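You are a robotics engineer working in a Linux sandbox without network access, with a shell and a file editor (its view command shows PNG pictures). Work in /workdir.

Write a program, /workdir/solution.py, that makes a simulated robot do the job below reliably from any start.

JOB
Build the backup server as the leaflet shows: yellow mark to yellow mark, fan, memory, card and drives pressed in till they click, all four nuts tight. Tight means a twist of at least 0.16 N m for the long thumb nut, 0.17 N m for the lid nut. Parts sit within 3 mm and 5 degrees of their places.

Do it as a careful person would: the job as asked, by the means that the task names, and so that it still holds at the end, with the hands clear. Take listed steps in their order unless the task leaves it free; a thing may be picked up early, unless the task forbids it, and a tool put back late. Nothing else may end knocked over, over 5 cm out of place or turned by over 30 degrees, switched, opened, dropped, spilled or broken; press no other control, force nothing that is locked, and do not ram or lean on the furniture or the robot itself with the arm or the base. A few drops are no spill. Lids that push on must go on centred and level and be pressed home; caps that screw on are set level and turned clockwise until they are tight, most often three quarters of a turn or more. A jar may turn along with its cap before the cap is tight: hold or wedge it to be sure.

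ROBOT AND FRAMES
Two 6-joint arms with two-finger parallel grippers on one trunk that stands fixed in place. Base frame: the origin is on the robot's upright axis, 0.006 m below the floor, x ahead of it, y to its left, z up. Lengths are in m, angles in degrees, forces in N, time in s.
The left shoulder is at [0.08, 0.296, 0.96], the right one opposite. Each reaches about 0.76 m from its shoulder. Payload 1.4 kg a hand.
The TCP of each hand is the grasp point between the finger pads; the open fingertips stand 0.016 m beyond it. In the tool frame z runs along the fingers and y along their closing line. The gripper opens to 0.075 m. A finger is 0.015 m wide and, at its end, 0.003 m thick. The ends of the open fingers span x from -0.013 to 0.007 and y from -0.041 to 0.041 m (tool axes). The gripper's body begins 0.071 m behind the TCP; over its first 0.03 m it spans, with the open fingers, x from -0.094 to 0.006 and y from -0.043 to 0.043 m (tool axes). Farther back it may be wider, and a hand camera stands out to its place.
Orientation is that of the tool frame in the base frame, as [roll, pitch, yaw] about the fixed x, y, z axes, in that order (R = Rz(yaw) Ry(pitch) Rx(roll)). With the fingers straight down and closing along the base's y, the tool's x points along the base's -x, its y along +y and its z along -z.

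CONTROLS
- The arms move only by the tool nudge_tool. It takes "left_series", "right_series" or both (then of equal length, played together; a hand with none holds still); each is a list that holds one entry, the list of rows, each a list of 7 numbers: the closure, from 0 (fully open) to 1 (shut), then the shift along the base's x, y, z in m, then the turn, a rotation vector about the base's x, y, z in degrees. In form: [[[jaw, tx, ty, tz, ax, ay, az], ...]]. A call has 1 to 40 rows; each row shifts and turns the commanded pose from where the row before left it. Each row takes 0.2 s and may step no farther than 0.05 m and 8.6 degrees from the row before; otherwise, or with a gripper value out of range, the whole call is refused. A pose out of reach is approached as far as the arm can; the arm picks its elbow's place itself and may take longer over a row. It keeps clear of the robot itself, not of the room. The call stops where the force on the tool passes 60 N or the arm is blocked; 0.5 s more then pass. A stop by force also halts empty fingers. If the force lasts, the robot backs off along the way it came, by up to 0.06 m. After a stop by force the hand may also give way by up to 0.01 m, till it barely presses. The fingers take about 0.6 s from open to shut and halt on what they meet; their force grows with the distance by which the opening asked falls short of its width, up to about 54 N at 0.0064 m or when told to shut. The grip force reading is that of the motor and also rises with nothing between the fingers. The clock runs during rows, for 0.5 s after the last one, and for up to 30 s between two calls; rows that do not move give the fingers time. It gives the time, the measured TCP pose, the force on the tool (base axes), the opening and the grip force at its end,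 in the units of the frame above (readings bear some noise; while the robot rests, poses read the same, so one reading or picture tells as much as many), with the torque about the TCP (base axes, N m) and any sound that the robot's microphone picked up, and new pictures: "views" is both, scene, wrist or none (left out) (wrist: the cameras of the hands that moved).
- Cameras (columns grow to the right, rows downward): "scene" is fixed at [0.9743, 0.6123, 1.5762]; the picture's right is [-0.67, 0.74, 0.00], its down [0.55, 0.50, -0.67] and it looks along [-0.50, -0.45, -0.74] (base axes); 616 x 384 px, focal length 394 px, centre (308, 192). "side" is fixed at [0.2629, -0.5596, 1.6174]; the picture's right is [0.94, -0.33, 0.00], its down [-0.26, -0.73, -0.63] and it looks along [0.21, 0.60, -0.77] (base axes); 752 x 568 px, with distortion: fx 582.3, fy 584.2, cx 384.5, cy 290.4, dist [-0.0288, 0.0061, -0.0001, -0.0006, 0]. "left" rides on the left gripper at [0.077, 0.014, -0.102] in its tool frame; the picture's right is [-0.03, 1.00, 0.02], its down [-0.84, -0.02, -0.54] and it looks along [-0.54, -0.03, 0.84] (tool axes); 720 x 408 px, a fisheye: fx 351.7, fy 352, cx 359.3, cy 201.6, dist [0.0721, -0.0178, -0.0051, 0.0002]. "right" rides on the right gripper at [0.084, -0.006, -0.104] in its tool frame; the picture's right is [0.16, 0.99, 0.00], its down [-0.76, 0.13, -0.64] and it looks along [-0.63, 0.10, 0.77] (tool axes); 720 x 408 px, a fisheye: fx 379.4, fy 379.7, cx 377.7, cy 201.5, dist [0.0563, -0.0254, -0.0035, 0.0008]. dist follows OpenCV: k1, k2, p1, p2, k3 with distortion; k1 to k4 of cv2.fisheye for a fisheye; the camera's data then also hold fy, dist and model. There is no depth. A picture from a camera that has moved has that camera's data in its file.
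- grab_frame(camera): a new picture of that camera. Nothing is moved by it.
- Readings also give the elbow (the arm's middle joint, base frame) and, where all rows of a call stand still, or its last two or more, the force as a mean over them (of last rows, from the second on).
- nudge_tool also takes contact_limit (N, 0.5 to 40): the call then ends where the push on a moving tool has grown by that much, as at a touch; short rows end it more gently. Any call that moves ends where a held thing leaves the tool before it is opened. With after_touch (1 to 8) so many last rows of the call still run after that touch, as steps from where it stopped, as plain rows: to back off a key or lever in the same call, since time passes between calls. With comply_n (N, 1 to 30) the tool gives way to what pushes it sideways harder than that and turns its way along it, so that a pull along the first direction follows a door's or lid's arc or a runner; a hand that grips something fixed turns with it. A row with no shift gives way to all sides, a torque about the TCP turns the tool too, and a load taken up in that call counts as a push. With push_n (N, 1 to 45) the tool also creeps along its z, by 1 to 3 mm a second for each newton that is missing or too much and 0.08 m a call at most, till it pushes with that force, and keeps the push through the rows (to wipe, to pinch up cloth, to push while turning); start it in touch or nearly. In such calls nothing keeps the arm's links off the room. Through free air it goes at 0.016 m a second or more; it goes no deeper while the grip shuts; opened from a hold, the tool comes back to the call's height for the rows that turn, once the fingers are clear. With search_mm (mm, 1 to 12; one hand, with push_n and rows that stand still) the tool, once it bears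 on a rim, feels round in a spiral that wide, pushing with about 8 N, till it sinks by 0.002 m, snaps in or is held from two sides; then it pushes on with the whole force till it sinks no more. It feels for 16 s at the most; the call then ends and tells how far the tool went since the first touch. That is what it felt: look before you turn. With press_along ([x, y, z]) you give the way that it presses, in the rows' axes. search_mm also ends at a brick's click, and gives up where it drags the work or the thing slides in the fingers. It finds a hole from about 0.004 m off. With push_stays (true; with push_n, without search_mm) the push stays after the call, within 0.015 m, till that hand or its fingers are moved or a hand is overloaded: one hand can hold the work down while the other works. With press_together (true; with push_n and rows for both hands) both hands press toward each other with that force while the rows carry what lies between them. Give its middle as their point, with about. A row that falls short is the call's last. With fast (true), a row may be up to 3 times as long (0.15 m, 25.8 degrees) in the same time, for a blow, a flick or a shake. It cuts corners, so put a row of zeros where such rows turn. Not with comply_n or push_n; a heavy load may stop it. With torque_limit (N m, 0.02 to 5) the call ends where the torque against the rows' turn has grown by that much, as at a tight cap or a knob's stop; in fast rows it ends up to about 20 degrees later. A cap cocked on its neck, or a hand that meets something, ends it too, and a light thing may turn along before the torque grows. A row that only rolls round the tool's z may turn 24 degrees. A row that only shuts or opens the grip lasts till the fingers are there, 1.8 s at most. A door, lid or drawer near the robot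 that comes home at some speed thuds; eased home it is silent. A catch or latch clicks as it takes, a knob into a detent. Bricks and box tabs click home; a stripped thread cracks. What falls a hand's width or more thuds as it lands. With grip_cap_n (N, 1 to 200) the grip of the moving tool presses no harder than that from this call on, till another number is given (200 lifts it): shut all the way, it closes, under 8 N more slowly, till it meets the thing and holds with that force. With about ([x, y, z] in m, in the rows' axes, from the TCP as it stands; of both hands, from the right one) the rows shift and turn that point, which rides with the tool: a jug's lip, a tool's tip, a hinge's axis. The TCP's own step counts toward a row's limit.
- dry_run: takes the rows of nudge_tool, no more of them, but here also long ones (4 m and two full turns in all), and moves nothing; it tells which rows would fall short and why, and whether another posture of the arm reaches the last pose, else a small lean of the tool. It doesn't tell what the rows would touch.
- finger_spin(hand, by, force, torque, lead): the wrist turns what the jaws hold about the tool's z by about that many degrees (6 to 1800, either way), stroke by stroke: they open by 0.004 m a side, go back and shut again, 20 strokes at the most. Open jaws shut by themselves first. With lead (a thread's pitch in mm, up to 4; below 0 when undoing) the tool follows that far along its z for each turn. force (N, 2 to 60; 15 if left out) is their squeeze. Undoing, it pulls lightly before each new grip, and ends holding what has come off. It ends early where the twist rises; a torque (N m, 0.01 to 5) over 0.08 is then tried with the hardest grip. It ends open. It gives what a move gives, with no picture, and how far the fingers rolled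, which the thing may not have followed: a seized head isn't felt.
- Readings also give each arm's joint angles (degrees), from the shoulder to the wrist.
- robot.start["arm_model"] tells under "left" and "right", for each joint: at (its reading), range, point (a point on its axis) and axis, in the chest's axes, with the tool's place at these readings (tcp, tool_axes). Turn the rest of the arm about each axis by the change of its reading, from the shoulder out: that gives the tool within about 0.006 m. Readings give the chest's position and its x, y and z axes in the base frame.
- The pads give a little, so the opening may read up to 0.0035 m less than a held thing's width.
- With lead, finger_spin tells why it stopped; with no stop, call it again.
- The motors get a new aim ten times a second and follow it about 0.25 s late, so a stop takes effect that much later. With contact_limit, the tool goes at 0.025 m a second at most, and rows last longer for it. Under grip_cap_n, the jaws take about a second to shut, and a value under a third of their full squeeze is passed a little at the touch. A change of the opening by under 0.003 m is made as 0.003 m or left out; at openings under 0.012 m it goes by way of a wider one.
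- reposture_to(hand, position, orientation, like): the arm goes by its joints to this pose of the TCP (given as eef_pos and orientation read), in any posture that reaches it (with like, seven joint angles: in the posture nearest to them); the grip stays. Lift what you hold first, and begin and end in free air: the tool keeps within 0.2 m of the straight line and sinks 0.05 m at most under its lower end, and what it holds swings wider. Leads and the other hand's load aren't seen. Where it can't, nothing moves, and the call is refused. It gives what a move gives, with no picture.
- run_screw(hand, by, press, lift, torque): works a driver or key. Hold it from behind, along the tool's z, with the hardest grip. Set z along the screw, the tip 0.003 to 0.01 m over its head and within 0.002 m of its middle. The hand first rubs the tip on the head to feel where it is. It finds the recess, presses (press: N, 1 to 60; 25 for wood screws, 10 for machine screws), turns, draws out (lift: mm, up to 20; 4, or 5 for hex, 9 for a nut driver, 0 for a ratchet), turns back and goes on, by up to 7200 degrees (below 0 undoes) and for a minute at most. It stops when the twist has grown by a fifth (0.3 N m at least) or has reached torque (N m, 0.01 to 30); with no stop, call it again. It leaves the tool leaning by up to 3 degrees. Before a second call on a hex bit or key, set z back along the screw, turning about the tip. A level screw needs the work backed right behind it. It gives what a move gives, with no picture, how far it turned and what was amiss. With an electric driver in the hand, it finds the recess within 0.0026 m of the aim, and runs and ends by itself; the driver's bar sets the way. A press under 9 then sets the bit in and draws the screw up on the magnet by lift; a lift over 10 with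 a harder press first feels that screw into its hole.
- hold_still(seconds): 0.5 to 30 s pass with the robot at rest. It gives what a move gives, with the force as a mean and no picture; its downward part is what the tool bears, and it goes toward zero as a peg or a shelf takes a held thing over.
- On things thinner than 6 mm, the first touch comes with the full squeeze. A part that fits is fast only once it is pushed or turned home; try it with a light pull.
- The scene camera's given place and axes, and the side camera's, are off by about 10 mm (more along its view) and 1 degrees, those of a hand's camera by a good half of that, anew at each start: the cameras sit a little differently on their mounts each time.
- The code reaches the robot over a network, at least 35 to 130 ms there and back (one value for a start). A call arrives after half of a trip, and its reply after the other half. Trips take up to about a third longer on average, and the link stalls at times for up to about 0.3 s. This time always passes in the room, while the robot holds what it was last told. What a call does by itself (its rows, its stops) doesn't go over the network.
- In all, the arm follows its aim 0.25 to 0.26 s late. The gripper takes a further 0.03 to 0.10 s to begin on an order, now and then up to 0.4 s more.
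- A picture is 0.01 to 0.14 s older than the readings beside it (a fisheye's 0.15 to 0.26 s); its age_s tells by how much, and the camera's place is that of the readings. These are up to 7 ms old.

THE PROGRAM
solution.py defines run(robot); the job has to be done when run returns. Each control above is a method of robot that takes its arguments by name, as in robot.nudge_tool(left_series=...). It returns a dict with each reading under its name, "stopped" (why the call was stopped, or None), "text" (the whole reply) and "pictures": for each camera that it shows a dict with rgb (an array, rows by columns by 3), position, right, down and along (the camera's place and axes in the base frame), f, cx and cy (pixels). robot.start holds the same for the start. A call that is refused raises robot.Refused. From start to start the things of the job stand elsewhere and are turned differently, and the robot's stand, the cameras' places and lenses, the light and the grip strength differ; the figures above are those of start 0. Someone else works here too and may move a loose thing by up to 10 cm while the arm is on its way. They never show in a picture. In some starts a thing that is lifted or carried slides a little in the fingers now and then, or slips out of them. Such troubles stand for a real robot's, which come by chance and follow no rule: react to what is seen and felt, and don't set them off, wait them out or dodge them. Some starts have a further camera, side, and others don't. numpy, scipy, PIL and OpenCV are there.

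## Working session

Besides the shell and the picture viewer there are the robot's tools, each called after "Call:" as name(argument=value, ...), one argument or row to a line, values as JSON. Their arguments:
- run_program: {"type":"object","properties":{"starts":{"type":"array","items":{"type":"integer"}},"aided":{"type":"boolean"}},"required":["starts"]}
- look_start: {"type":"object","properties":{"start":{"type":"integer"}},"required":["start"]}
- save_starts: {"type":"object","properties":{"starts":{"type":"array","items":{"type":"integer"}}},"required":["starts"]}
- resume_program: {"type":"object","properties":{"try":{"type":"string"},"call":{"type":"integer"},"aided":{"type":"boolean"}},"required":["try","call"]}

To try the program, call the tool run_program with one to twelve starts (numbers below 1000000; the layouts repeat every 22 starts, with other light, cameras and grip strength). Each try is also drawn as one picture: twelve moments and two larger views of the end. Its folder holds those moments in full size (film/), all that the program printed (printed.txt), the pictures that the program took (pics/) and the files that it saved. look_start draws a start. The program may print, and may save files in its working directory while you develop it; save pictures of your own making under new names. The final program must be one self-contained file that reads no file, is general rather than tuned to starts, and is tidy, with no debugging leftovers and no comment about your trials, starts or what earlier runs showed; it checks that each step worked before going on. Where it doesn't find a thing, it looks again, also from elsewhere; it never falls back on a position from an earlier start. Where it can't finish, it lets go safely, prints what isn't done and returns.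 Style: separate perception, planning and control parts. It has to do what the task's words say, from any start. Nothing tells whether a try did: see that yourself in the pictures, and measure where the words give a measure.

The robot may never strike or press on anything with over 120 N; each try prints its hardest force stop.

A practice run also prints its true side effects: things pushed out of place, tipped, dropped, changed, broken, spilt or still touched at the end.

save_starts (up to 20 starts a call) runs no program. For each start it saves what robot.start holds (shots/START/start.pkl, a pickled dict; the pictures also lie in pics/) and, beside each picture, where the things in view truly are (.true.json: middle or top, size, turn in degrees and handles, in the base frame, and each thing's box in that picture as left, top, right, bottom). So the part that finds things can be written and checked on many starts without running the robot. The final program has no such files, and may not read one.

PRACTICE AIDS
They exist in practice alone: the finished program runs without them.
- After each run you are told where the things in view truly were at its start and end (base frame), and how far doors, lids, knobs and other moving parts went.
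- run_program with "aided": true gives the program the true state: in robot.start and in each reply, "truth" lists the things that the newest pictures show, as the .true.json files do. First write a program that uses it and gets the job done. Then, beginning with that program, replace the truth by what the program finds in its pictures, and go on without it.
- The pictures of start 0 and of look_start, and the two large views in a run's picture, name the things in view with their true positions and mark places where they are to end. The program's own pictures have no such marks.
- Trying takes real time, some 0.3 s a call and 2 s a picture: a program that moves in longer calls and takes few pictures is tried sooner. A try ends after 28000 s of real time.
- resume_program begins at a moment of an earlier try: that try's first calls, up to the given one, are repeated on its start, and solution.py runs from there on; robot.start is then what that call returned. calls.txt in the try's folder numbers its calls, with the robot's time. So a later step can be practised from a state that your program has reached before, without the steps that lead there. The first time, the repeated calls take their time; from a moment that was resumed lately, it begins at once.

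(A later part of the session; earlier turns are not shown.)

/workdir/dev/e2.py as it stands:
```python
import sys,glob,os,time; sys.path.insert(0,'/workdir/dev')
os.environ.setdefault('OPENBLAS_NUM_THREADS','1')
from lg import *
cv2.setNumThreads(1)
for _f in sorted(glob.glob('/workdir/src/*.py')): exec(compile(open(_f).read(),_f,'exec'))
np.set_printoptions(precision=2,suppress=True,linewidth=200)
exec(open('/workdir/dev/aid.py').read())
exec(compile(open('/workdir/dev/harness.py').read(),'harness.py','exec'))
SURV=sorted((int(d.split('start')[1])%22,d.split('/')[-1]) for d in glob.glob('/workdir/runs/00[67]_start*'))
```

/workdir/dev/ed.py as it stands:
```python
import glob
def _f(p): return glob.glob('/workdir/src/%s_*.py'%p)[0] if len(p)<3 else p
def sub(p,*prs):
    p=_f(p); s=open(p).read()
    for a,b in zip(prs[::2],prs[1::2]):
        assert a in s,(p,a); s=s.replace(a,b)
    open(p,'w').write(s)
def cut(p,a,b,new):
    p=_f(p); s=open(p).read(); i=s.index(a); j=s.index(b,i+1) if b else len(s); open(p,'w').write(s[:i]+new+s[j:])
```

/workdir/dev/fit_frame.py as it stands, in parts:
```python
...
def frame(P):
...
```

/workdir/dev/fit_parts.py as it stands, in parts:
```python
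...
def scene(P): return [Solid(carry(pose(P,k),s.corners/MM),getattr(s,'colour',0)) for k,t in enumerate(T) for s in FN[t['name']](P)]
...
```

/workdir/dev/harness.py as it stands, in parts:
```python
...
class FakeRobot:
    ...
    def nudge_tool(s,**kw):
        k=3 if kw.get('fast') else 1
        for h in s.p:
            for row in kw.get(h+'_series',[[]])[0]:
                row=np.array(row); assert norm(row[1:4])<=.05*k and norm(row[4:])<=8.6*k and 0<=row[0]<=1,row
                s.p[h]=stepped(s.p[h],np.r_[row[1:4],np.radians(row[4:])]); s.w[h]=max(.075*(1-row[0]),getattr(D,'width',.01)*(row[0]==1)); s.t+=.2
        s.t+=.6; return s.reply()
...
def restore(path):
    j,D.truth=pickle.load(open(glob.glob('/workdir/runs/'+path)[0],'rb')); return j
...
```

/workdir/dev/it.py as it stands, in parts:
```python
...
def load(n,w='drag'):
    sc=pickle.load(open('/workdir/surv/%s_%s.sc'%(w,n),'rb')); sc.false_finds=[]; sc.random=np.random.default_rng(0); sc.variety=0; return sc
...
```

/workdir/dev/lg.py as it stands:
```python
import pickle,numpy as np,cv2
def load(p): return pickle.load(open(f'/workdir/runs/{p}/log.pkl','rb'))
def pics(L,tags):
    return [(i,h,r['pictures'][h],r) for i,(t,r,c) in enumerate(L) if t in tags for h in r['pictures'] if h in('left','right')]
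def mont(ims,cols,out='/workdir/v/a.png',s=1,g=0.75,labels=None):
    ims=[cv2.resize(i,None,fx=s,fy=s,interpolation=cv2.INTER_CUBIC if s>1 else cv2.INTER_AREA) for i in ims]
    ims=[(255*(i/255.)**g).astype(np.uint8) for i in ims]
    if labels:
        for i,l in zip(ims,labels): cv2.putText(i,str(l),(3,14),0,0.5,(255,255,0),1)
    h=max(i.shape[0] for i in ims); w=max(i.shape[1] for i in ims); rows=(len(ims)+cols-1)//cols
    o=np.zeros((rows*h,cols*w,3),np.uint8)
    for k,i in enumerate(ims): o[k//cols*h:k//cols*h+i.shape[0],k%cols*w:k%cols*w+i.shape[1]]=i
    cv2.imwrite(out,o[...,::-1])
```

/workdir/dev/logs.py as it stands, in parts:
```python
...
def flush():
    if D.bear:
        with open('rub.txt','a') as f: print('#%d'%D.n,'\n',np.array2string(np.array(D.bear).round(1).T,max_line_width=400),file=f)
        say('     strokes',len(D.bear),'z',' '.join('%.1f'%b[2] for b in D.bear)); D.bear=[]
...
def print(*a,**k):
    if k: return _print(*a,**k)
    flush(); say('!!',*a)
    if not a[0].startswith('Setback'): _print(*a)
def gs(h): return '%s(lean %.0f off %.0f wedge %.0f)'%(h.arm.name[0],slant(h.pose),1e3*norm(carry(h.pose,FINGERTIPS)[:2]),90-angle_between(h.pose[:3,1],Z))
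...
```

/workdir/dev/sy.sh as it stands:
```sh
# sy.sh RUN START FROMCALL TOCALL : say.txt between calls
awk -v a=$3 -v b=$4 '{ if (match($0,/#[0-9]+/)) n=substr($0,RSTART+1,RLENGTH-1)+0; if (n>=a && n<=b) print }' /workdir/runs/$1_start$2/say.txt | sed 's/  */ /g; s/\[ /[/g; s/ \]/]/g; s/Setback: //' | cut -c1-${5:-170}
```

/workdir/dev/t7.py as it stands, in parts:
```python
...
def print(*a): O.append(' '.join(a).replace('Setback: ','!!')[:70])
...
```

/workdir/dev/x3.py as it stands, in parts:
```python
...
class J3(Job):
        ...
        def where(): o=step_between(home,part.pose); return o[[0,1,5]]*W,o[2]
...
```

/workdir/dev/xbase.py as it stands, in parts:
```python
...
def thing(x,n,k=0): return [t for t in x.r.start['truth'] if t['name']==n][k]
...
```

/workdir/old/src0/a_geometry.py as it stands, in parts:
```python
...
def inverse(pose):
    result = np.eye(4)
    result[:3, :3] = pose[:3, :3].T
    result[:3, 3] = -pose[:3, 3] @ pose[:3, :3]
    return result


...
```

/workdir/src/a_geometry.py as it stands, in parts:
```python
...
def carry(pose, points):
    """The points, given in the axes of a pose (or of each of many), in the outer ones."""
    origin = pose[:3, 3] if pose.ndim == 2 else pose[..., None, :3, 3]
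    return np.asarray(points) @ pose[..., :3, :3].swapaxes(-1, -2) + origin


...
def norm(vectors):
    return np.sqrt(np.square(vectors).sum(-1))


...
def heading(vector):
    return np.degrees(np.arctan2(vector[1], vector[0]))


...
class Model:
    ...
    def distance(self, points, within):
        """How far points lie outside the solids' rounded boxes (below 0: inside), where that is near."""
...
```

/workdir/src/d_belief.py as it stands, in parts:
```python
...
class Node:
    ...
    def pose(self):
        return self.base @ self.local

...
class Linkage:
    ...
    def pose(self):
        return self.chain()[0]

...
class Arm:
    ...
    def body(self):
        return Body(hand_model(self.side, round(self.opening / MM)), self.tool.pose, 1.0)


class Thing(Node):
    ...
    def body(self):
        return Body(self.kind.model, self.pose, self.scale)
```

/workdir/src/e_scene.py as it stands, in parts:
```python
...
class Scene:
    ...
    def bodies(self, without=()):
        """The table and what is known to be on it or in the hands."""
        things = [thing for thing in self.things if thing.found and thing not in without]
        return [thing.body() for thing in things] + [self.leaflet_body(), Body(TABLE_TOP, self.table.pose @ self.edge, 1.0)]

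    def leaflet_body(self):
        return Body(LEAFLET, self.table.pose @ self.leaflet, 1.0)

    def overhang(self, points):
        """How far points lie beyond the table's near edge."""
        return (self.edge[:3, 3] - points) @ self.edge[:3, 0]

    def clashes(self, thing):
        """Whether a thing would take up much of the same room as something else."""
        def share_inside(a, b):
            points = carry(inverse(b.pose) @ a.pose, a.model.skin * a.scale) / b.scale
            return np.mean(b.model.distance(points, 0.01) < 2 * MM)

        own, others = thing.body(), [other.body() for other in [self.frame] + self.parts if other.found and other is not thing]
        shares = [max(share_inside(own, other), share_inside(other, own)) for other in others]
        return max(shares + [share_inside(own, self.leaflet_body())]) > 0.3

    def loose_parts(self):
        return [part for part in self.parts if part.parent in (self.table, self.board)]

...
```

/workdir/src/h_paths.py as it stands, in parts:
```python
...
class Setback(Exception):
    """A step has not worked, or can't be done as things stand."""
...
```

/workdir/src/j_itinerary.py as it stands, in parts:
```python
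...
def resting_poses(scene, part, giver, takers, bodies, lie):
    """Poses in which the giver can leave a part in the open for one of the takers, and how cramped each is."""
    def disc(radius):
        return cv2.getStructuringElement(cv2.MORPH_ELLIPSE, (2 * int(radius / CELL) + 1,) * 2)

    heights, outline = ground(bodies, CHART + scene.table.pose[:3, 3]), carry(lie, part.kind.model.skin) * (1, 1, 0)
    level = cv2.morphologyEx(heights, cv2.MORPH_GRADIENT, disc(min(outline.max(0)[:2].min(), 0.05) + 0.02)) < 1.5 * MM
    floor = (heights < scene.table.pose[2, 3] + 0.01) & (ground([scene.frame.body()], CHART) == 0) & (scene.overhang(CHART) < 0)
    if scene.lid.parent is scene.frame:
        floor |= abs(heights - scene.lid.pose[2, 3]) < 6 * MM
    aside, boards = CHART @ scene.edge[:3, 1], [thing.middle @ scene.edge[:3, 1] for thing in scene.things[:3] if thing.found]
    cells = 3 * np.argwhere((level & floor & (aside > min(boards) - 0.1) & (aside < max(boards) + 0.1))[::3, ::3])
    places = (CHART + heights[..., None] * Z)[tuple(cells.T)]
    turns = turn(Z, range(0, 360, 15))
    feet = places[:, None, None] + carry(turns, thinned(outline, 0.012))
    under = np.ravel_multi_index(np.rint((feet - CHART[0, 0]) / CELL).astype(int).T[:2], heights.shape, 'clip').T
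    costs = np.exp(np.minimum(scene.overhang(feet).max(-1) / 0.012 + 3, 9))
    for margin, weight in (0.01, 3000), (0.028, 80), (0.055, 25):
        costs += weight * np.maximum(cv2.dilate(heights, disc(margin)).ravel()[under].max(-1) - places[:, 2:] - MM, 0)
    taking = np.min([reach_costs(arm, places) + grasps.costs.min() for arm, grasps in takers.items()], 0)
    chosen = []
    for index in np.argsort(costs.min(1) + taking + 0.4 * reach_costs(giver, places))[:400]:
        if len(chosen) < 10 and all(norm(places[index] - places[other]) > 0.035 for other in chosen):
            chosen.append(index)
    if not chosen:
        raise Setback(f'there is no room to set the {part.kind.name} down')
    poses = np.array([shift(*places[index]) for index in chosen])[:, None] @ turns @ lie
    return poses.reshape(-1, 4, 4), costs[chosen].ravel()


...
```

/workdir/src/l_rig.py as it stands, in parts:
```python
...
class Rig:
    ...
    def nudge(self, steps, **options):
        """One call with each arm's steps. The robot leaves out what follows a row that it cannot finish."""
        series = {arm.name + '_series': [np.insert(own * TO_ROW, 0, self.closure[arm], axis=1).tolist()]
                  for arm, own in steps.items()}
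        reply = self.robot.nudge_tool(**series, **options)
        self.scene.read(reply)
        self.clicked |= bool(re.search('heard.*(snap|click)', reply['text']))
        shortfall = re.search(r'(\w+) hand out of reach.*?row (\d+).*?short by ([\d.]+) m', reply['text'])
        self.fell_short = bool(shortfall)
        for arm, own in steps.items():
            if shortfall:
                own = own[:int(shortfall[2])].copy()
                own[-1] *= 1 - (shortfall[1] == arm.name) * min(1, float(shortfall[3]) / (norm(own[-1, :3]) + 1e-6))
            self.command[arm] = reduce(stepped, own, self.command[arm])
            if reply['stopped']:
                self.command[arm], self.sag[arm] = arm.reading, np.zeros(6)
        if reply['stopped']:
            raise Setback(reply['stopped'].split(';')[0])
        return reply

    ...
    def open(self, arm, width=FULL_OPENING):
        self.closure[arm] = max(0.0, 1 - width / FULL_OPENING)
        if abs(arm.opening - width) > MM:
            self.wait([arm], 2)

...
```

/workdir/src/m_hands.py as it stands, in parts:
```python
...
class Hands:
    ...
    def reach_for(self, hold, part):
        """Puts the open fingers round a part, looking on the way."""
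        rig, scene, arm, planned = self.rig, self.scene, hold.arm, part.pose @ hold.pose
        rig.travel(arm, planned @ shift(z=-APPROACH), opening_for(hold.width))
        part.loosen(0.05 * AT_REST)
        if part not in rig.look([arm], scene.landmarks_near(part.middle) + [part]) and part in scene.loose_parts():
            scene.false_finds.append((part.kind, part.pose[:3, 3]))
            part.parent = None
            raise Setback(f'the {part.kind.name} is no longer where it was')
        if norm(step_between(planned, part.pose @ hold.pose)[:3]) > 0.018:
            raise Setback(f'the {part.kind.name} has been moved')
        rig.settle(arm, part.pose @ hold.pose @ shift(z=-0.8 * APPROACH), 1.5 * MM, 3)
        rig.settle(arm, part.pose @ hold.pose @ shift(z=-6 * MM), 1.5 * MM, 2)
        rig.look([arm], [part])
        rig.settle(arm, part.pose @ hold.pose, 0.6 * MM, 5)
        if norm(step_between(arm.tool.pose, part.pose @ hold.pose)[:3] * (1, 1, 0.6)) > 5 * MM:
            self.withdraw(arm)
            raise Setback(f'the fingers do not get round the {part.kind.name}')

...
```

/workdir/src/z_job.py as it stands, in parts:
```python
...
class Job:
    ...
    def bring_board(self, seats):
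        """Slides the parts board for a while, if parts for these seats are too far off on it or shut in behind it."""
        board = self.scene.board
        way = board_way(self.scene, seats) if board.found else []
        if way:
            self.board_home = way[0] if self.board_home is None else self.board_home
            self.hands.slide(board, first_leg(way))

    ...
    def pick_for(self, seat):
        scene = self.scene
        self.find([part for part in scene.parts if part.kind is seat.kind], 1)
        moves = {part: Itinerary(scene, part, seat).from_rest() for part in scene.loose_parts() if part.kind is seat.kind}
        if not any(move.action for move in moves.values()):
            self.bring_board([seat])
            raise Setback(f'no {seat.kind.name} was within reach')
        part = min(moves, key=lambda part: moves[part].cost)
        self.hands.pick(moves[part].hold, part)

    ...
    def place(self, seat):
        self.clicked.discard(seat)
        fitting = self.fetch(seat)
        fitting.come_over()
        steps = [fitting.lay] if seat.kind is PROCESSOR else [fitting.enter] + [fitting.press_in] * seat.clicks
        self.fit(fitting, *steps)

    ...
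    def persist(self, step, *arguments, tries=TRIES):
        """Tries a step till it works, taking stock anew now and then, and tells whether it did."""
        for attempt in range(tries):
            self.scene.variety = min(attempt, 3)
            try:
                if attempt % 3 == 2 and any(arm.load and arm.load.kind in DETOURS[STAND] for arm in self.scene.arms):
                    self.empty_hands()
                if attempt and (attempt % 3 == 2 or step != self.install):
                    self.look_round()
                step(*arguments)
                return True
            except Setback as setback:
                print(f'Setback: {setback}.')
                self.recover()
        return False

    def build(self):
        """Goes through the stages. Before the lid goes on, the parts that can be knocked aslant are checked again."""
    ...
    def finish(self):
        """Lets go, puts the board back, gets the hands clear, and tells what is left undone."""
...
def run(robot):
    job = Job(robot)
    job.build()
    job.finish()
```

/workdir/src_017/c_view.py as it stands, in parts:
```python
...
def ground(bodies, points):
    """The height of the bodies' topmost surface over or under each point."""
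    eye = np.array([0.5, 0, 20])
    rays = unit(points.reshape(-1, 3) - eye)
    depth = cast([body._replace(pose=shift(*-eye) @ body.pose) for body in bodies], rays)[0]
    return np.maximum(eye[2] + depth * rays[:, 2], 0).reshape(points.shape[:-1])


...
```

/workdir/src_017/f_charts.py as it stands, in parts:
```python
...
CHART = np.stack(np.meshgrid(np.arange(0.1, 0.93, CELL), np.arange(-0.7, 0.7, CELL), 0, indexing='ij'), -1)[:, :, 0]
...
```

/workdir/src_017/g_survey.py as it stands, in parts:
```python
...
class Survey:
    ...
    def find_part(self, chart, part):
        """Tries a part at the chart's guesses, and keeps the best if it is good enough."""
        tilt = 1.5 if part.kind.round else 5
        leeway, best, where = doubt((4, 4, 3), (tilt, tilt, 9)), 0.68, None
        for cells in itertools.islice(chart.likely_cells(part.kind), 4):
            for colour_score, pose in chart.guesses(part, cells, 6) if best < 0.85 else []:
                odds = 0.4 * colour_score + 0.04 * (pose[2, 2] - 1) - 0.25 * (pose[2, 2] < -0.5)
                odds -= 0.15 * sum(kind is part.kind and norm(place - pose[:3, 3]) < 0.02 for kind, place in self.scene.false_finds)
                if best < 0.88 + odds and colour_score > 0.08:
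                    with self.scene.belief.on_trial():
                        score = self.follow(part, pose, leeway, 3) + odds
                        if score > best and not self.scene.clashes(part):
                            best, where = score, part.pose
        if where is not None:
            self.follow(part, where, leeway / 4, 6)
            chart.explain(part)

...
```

```bash
cd /workdir/dev; cat > tp.py <<'E'
# tp.py RUN_start name : true positions over time
import sys,pickle,numpy as np
seen=[]
with open('/workdir/runs/%s/log.pk'%sys.argv[1],'rb') as f:
    n=0
    while 1:
        try: name,kw,r=pickle.load(f)
        except Exception: break
        for t in r.get('truth') or []:
            if t['name'].endswith(sys.argv[2]) and n>=int((sys.argv+[0])[3]) and all(np.linalg.norm(np.array(t['centre'])-s)>.008 for s in seen[-6:]): seen.append(np.array(t['centre'])); print('#%d'%n,t['centre'],t['tilt'],end='; ')
        n+=1
print()
E
python tp.py 017_start81 'lid nut'; python tp.py 017_start87 'lid nut'; sh sy.sh 017 81 1257 1262; cat > t.py <<'E'
from e2 import *
j=restore('017_start81/ck_survey_1439*'); sc=j.scene
for t in sc.things:
    if t.kind in (LID_NUT,FRAME,PARTS_BOARD,LID_BOARD): print(t.kind.name,t.found,t.middle,heading(t.pose[:,0]),t.pose[2,2])
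print(sc.false_finds)
E
python t.py
```

```text
#0 [0.342, 0.081, 0.753] 0; #0 [0.318, 0.31, 0.762] 0; #31 [0.341, 0.082, 0.783] 1; #33 [0.446, 0.212, 0.79] 2; #36 [0.446, 0.213, 0.771] 1; #1235 [0.329, 0.014, 0.888] 2; #1238 [0.325, 0.013, 0.872] 1; #1247 [0.326, 0.011, 0.858] 0; #1247 [0.318, 0.31, 0.762] 0; #1249 [0.326, 0.012, 0.849] 0; #1296 [0.322, 0.309, 0.792] 1; #1298 [0.324, -0.023, 0.873] 5; #1301 [0.318, -0.022, 0.85] 6; #1343 [0.484, -0.147, 0.88] 2; #1346 [0.49, -0.145, 0.866] 3; #1354 [0.489, -0.147, 0.858] 3; #1355 [0.324, 0.016, 0.847] 0; #1371 [0.488, -0.147, 0.85] 0; 
#0 [0.517, 0.49, 0.748] 0; #0 [0.397, 0.126, 0.748] 0; #61 [0.397, 0.125, 0.781] 0; #63 [0.401, 0.388, 0.785] 5; #66 [0.397, 0.39, 0.761] 4; #1484 [0.394, 0.384, 0.756] 0; #1485 [0.392, 0.384, 0.789] 0; #1486 [0.517, 0.49, 0.748] 0; #1487 [0.492, -0.061, 0.894] 1; #1490 [0.494, -0.06, 0.878] 2; #1498 [0.503, -0.061, 0.87] 2; #1504 [0.5, -0.056, 0.864] 2; #1511 [0.497, -0.046, 0.854] 85; #1559 [0.545, 0.56, 0.748] 0; #1596 [0.54, 0.556, 0.773] 2; #1598 [0.487, -0.059, 0.894] 2; #1601 [0.49, -0.059, 0.877] 2; #1605 [0.499, -0.055, 0.877] 1; #1618 [0.504, -0.058, 0.871] 2; #1618 [0.497, -0.046, 0.854] 85; #1622 [0.487, -0.03, 0.854] 85; #1624 [0.505, -0.059, 0.863] 0; #1628 [0.57, -0.018, 0.75] 85; 
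 #1257 look r:frame 0.90/60 d0.3 l:lid 0.98/223 d1.8 r:lid 0.94/285 d2.1
* => lid est 1.2 -1.2 0.5 true [-1.2 -0.9 1. -180. 0.] click False
== checkpoint p10 call 1257 t 2050.3 cpu 215
* STEP 11 lid nut
* pick #1257 nut l(lean 40 off 4 wedge 0) slant 40
 #1260 look l:board 0.98/171 d1.5 MISS nut
!! the lid nut is no longer where it was.
server frame True [ 0.39 -0.03  0.8 ] -82.11988880847278 1.0
parts board True [ 0.52 -0.29  0.76] -85.04762147210334 1.0
lid board True [0.46 0.28 0.75] 99.92321348230662 1.0
lid nut True [ 0.49 -0.14  0.85] -82.13023372534361 0.9999902243790398
lid nut True [0.34 0.06 0.77] -0.6254025610109636 0.9999702191582112
[(<sol.Kind object at 0x7fd06132df50>, array([ 0.44, -0.13,  0.76])), (<sol.Kind object at 0x7fd0612ea8a0>, array([0.44, 0.23, 0.75]))]
```

```bash
cd /workdir; sed -n '/^CELL/,/^class TopView/p;/^class ColourChart/,$p' src/f_charts.py
```

```text
CELL = 0.004
CHART = np.stack(np.meshgrid(np.arange(0.1, 0.93, CELL), np.arange(-0.7, 0.7, CELL), 0, indexing='ij'), -1)[:, :, 0]


def tones_of(view):
    coarse = cv2.resize(view.rgb, tuple(view.size // COARSE), interpolation=cv2.INTER_AREA)
    return np.log(coarse + np.float32(10)) @ TONE_AXES.T


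def blurred(image, width):
    return np.atleast_3d(cv2.GaussianBlur(image.astype(np.float32), (0, 0), width, borderType=cv2.BORDER_REPLICATE))


def relief(tones):
    """The ways in which tones stand out from those around them, all of about the same strength."""
    change = (tones - blurred(tones, 3)) * np.float32([1, 2, 1.5])
    return change / (norm(change)[..., None] + np.float32(0.12))


def seen_from_above(kind, scale):
    """The colours, cell by cell, of a kind of thing that stands on the table; narrow gaps in black close."""
    xs, ys = (np.arange(-n, n + 1) * CELL / scale for n in (kind.model.corners.max(0)[:2] * scale / CELL).astype(int) + 7)
    depth, which = kind.model.cast(20 * Z, unit(np.array(list(pairs(xs, ys, [-20])))))
    colours = np.where(np.isfinite(depth), kind.model.colours[which], WOOD if kind is LID else TABLE).reshape(len(xs), -1)
    return cv2.medianBlur(cv2.morphologyEx(colours.astype(np.uint8), cv2.MORPH_OPEN, np.ones((5, 1))), 5)


class TopView:
class ColourChart:
    """For each place above the table, how much of each colour shows there that the known things don't explain."""

    LEVELS = 20

    def __init__(self, survey, allowed):
        self.scene = scene = survey.scene
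        total = np.zeros((self.LEVELS, allowed.sum(), len(TONES)), np.uint16)
        count = np.ones(total.shape[:2] + (1,), np.uint16)
        for sight in survey.sights():
            depth, colours = sight.expected(COARSE)
            evidence, depth = unexplained(tones_of(sight.view) - survey.greys[sight.arm], colours), cv2.erode(depth, None)
            for level in range(self.LEVELS):
                seen = carry(inverse(sight.arm.camera.pose) @ scene.table.pose @ shift(z=level * CELL), CHART[allowed])
                pixels = sight.view.project(seen)
                cells = np.flatnonzero(sight.view.inside(pixels))
                columns, rows = (pixels[cells] / COARSE).astype(int).T
                free = norm(seen[cells]) < depth[rows, columns] + 0.02
                total[level, cells[free]] += evidence[rows[free], columns[free]]
                count[level, cells[free]] += 1
        self.volume = np.zeros((self.LEVELS,) + allowed.shape + (len(TONES),), np.uint8)
        self.volume[:, allowed] = total // count
        clutter = blurred(self.volume[0].max(-1), 9) / blurred(255.0 * allowed + 1, 9)
        remoteness = np.min([norm((CHART - thing.middle)[..., :2]) for thing in scene.things[:3] if thing.found], 0)
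        self.odds = allowed * np.clip(1.4 - 2 * clutter[..., 0], 0.02, 1) * np.clip(2.1 - 5 * remoteness, 0.15, 1)

    def likely_cells(self, kind):
        """The cells round the places where a kind's colours gather in a patch of its size, a few places at a time."""
        colours, counts = np.unique(colour_spots(kind)[2], return_counts=True)
        size = 0.35 * kind.model.radius / CELL
        evidence = self.volume[..., colours].max(0)
        patches = blurred(evidence, size) - 0.7 * blurred(evidence, 3 * size)
        strength = np.exp(np.average(np.log(np.maximum(patches, 1)), -1, np.sqrt(counts))) * self.odds
        while True:
            cells = np.zeros(strength.shape, bool)
            for _ in range(4):
                apart = norm(CHART - CHART[np.unravel_index(strength.argmax(), strength.shape)])
                cells |= apart < CELL * (size + 2)
                strength *= apart > CELL * (1.5 * size + 3)
            yield np.argwhere(cells * self.odds)

    def guesses(self, thing, cells, most):
        """The poses, unlike each other and best first, at which a thing's colours show, each with how well."""
        kind, scene, rows = thing.kind, self.scene, []
        spots, directions, colours = colour_spots(kind)
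        places = CHART[tuple(cells.T)] + scene.table.pose[:3, 3]
        floors = np.clip(ground(scene.bodies(without=set(scene.parts) - {scene.lid}), places) - places[:, 2], 0, 0.02)
        for way in kind.ways_to_lie:
            heights = floors - carry(way, kind.model.corners - kind.model.middle)[:, 2].min() * thing.scale
            total, weight = 0.0, 0.0
            for colour in np.unique(colours):
                own = carry(way, spots[(colours == colour) & (directions @ way[2, :3] > 0.5)]) * thing.scale
                if len(own) >= 15:
                    x, y, z = np.rint(np.c_[cells, heights / CELL].T[..., None] + own[:60].T[:, None] / CELL).astype(int)
                    shown = self.volume.ravel()[np.ravel_multi_index((z, x, y, colour), self.volume.shape, 'clip')].mean(1)
                    total, weight = total + len(own) ** 0.4 * np.log(shown / 255 + 0.03), weight + len(own) ** 0.4
            scores = np.exp(total / weight) * np.sqrt(self.odds[tuple(cells.T)]) * (1 if way[2, 2] > 0.9 else 0.85)
            rows += [(scores[k], shift(*places[k] + heights[k] * Z) @ way) for k in np.argsort(-scores)[:60]]
        chosen = []
        for score, pose in sorted(rows, key=lambda row: -row[0]):
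            alike = [other for _, other in chosen if other[2, :3] @ pose[2, :3] > 0.9]
            near = [other for other in alike if norm((pose - other)[:2, 3]) < 0.3 * kind.model.radius + 3 * CELL]
            if len(alike) < (most if pose[2, 2] > 0.9 else most // 2) and all(kind.apart(pose, other) > 25 for other in near):
                chosen.append((score, pose))
        return [(score, pose @ shift(*-kind.model.middle * thing.scale)) for score, pose in chosen]

    def explain(self, thing):
        """Wipes out what a thing that has been found accounts for."""
        near = norm((CHART - thing.middle)[..., :2]) < thing.kind.model.radius + 0.01
        for level, layer in enumerate(self.volume):
            points = carry(inverse(thing.pose) @ self.scene.table.pose, CHART[near] + level * CELL * Z) / thing.scale
            layer[near] *= thing.kind.model.distance(points, 0.01)[:, None] > 0.007
```

```bash
cd /workdir/dev; grep -n -A12 '^def ground' ../src/f_charts.py; cat > t.py <<'E'
from ed import *
sub('f','''    LEVELS = 20

''','','''        total = np.zeros((self.LEVELS, allowed.sum()''','''        levels = 31 if scene.lid.parent is scene.frame else 20
        total = np.zeros((levels, allowed.sum()''','self.LEVELS','levels',
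'''        floors = np.clip(ground(scene.bodies(without=set(scene.parts) - {scene.lid}), places) - places[:, 2], 0, 0.02)
''','''        floors = ground(scene.bodies(without=set(scene.parts) - {scene.lid}), places) - places[:, 2]
        on_lid = (floors > 0.08) & (scene.lid.parent is scene.frame)
        floors = np.where(on_lid, CLOSING[-1].place[2] * MM * scene.scale, np.clip(floors, 0, 0.02))
''')
sub('e','''        return max(shares + [share_inside(own, self.leaflet_body())]) > 0.3
''','''        pierced = FRAME.model.distance(carry(inverse(self.frame.pose), [thing.middle]) / self.scale, 0.01)[0] < MM
        return max(shares + [share_inside(own, self.leaflet_body())]) > 0.3 or thing.kind.round and pierced
''')
sub('j','''    floor = (heights < scene.table.pose[2, 3] + 0.01) & (ground([scene.frame.body()], CHART) == 0) & (scene.overhang(CHART) < 0)
''','''    server = [thing.body() for thing in (scene.frame, scene.lid) if thing.found and thing is not part]
    floor = (heights < scene.table.pose[2, 3] + 0.01) & (ground(server, CHART) == 0) & (scene.overhang(CHART) < 0)
''')
sub('l','''        reply = self.robot.nudge_tool(**series, **options)
''','''        try:
            reply = self.robot.nudge_tool(**series, **options)
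        except self.robot.Refused as refusal:
            raise Setback(f'the robot refuses a move ({refusal})') from refusal
''')
sub('z','''            self.bring_board([seat])
            raise Setback''','''            self.bring_board([seat])
            for part in moves:
                scene.lose(part)
            raise Setback''','except Setback as setback:','except (Setback, ValueError) as setback:','''    job.build()
    job.finish()
''','''    try:
        job.build()
    finally:
        job.finish()
''')
sub('m','''            scene.false_finds.append((part.kind, part.pose[:3, 3]))
            part.parent = None
''','''            scene.lose(part)
''')
sub('e','''    def loose_parts(self):''','''    def lose(self, part):
        """Has a part looked for anew, by preference elsewhere."""
        self.false_finds.append((part.kind, part.pose[:3, 3]))
        part.parent = None

    def loose_parts(self):''')
sub('g','''                odds -= 0.15 * sum(kind is part.kind and norm(place - pose[:3, 3]) < 0.02 for kind, place in self.scene.false_finds)
''','''                odds -= 0.15 * any(kind is part.kind and norm(place - pose[:3, 3]) < 0.02 for kind, place in self.scene.false_finds)
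''')
sub('logs.py',"    flush(); say('!!',*a)\n","    flush(); say('!! #%d'%D.n,*a)\n    if isinstance(sys.exc_info()[1],ValueError): say('!! TRACE',traceback.format_exc())\n")
E
python t.py && (timeout 500 python t7.py a08 a13 > o1 2>&1 & timeout 500 python ac.py 'a0[0-5]' > o2 2>&1; wait; tail -12 o1 | cut -c1-220; tail -8 o2 | cut -c1-220)
```

```text
a08 t0 cpu0     angles = self.backward(inverse(self.mount) @ poses) - self.offsets.values
  File "/workdir/src/d_belief.py", line 140, in mount
    return stepped(shift(*self.root), np.radians([0, 0, 0, *self.tilt.values, 0])) @ shift(*-self.root)
AttributeError: 'Linkage' object has no attribute 'tilt'

a13 t0 cpu0     angles = self.backward(inverse(self.mount) @ poses) - self.offsets.values
  File "/workdir/src/d_belief.py", line 140, in mount
    return stepped(shift(*self.root), np.radians([0, 0, 0, *self.tilt.values, 0])) @ shift(*-self.root)
AttributeError: 'Linkage' object has no attribute 'tilt'

heat sink       6 d 3.3 a 0.7/2.2 fit 0.89/0.83 col 0.42/0.35 n 6.3
long thumb nut  12 d 3.1 a 1.5/2.9 fit 0.93/0.68 col 0.63/0.54 n 3.2
processor fan   6 d 3.5 a 1.7/2.5 fit 0.89/0.84 col 0.51/0.41 n 3.5
memory module   12 d 2.2 a 2.2/7.2 fit 0.91/0.84 col 0.30/0.20 n 6.8
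network card    6 d 2.0 a 1.2/2.0 fit 0.80/0.76 col 0.31/0.29 n 29.3
backup drive    12 d 1.9 a 0.8/2.0 fit 0.90/0.85 col 0.34/0.19 n 6.7
server lid      6 d 2.6 a 0.5/0.9 fit 0.99/0.98 col 0.00/0.00 n 2.0
lid nut         12 d 3.3 a 0.9/1.7 fit 0.90/0.83 col 0.53/0.47 n 3.9
```

```bash
cd /workdir/dev; cat it.py | head -20; ls sc | head -3; grep -n 'dump' ac.py | cut -c1-160; (timeout 280 python ac.py a08 > o2 2>&1; timeout 280 python t7.py a08 > o1 2>&1) & (timeout 280 python ac.py a13 > o3 2>&1; timeout 280 python t7.py a13 > o4 2>&1); wait; cat o1 o4 | cut -c1-900
```

```text
from e2 import *
def load(n,w='drag'):
    sc=pickle.load(open('/workdir/surv/%s_%s.sc'%(w,n),'rb')); sc.false_finds=[]; sc.random=np.random.default_rng(0); sc.variety=0; return sc
def staged(n):
    sc=load(n,'found'); sc.frame.local=load(n).frame.local; return sc
29:    pickle.dump(sc,open('/workdir/surv/found_%s.sc'%f[-7:-4],'wb'))
a08 t671 cpu29 r(10,1) dn r(20,2) dn FRAME 0.43,0.03,92 BOARD -80,-10,0 back |12:r(10,1) sp135/16
a13 t640 cpu32 l(0,0) dn FRAME 0.40,-0.02,-84 |3:r(100,5) LAY r(50,5) dn r(0,0) |4:!!no processor fan was within reach. SURVEY !!no processor fan was within reach. BOARD -49,0,0 back
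```

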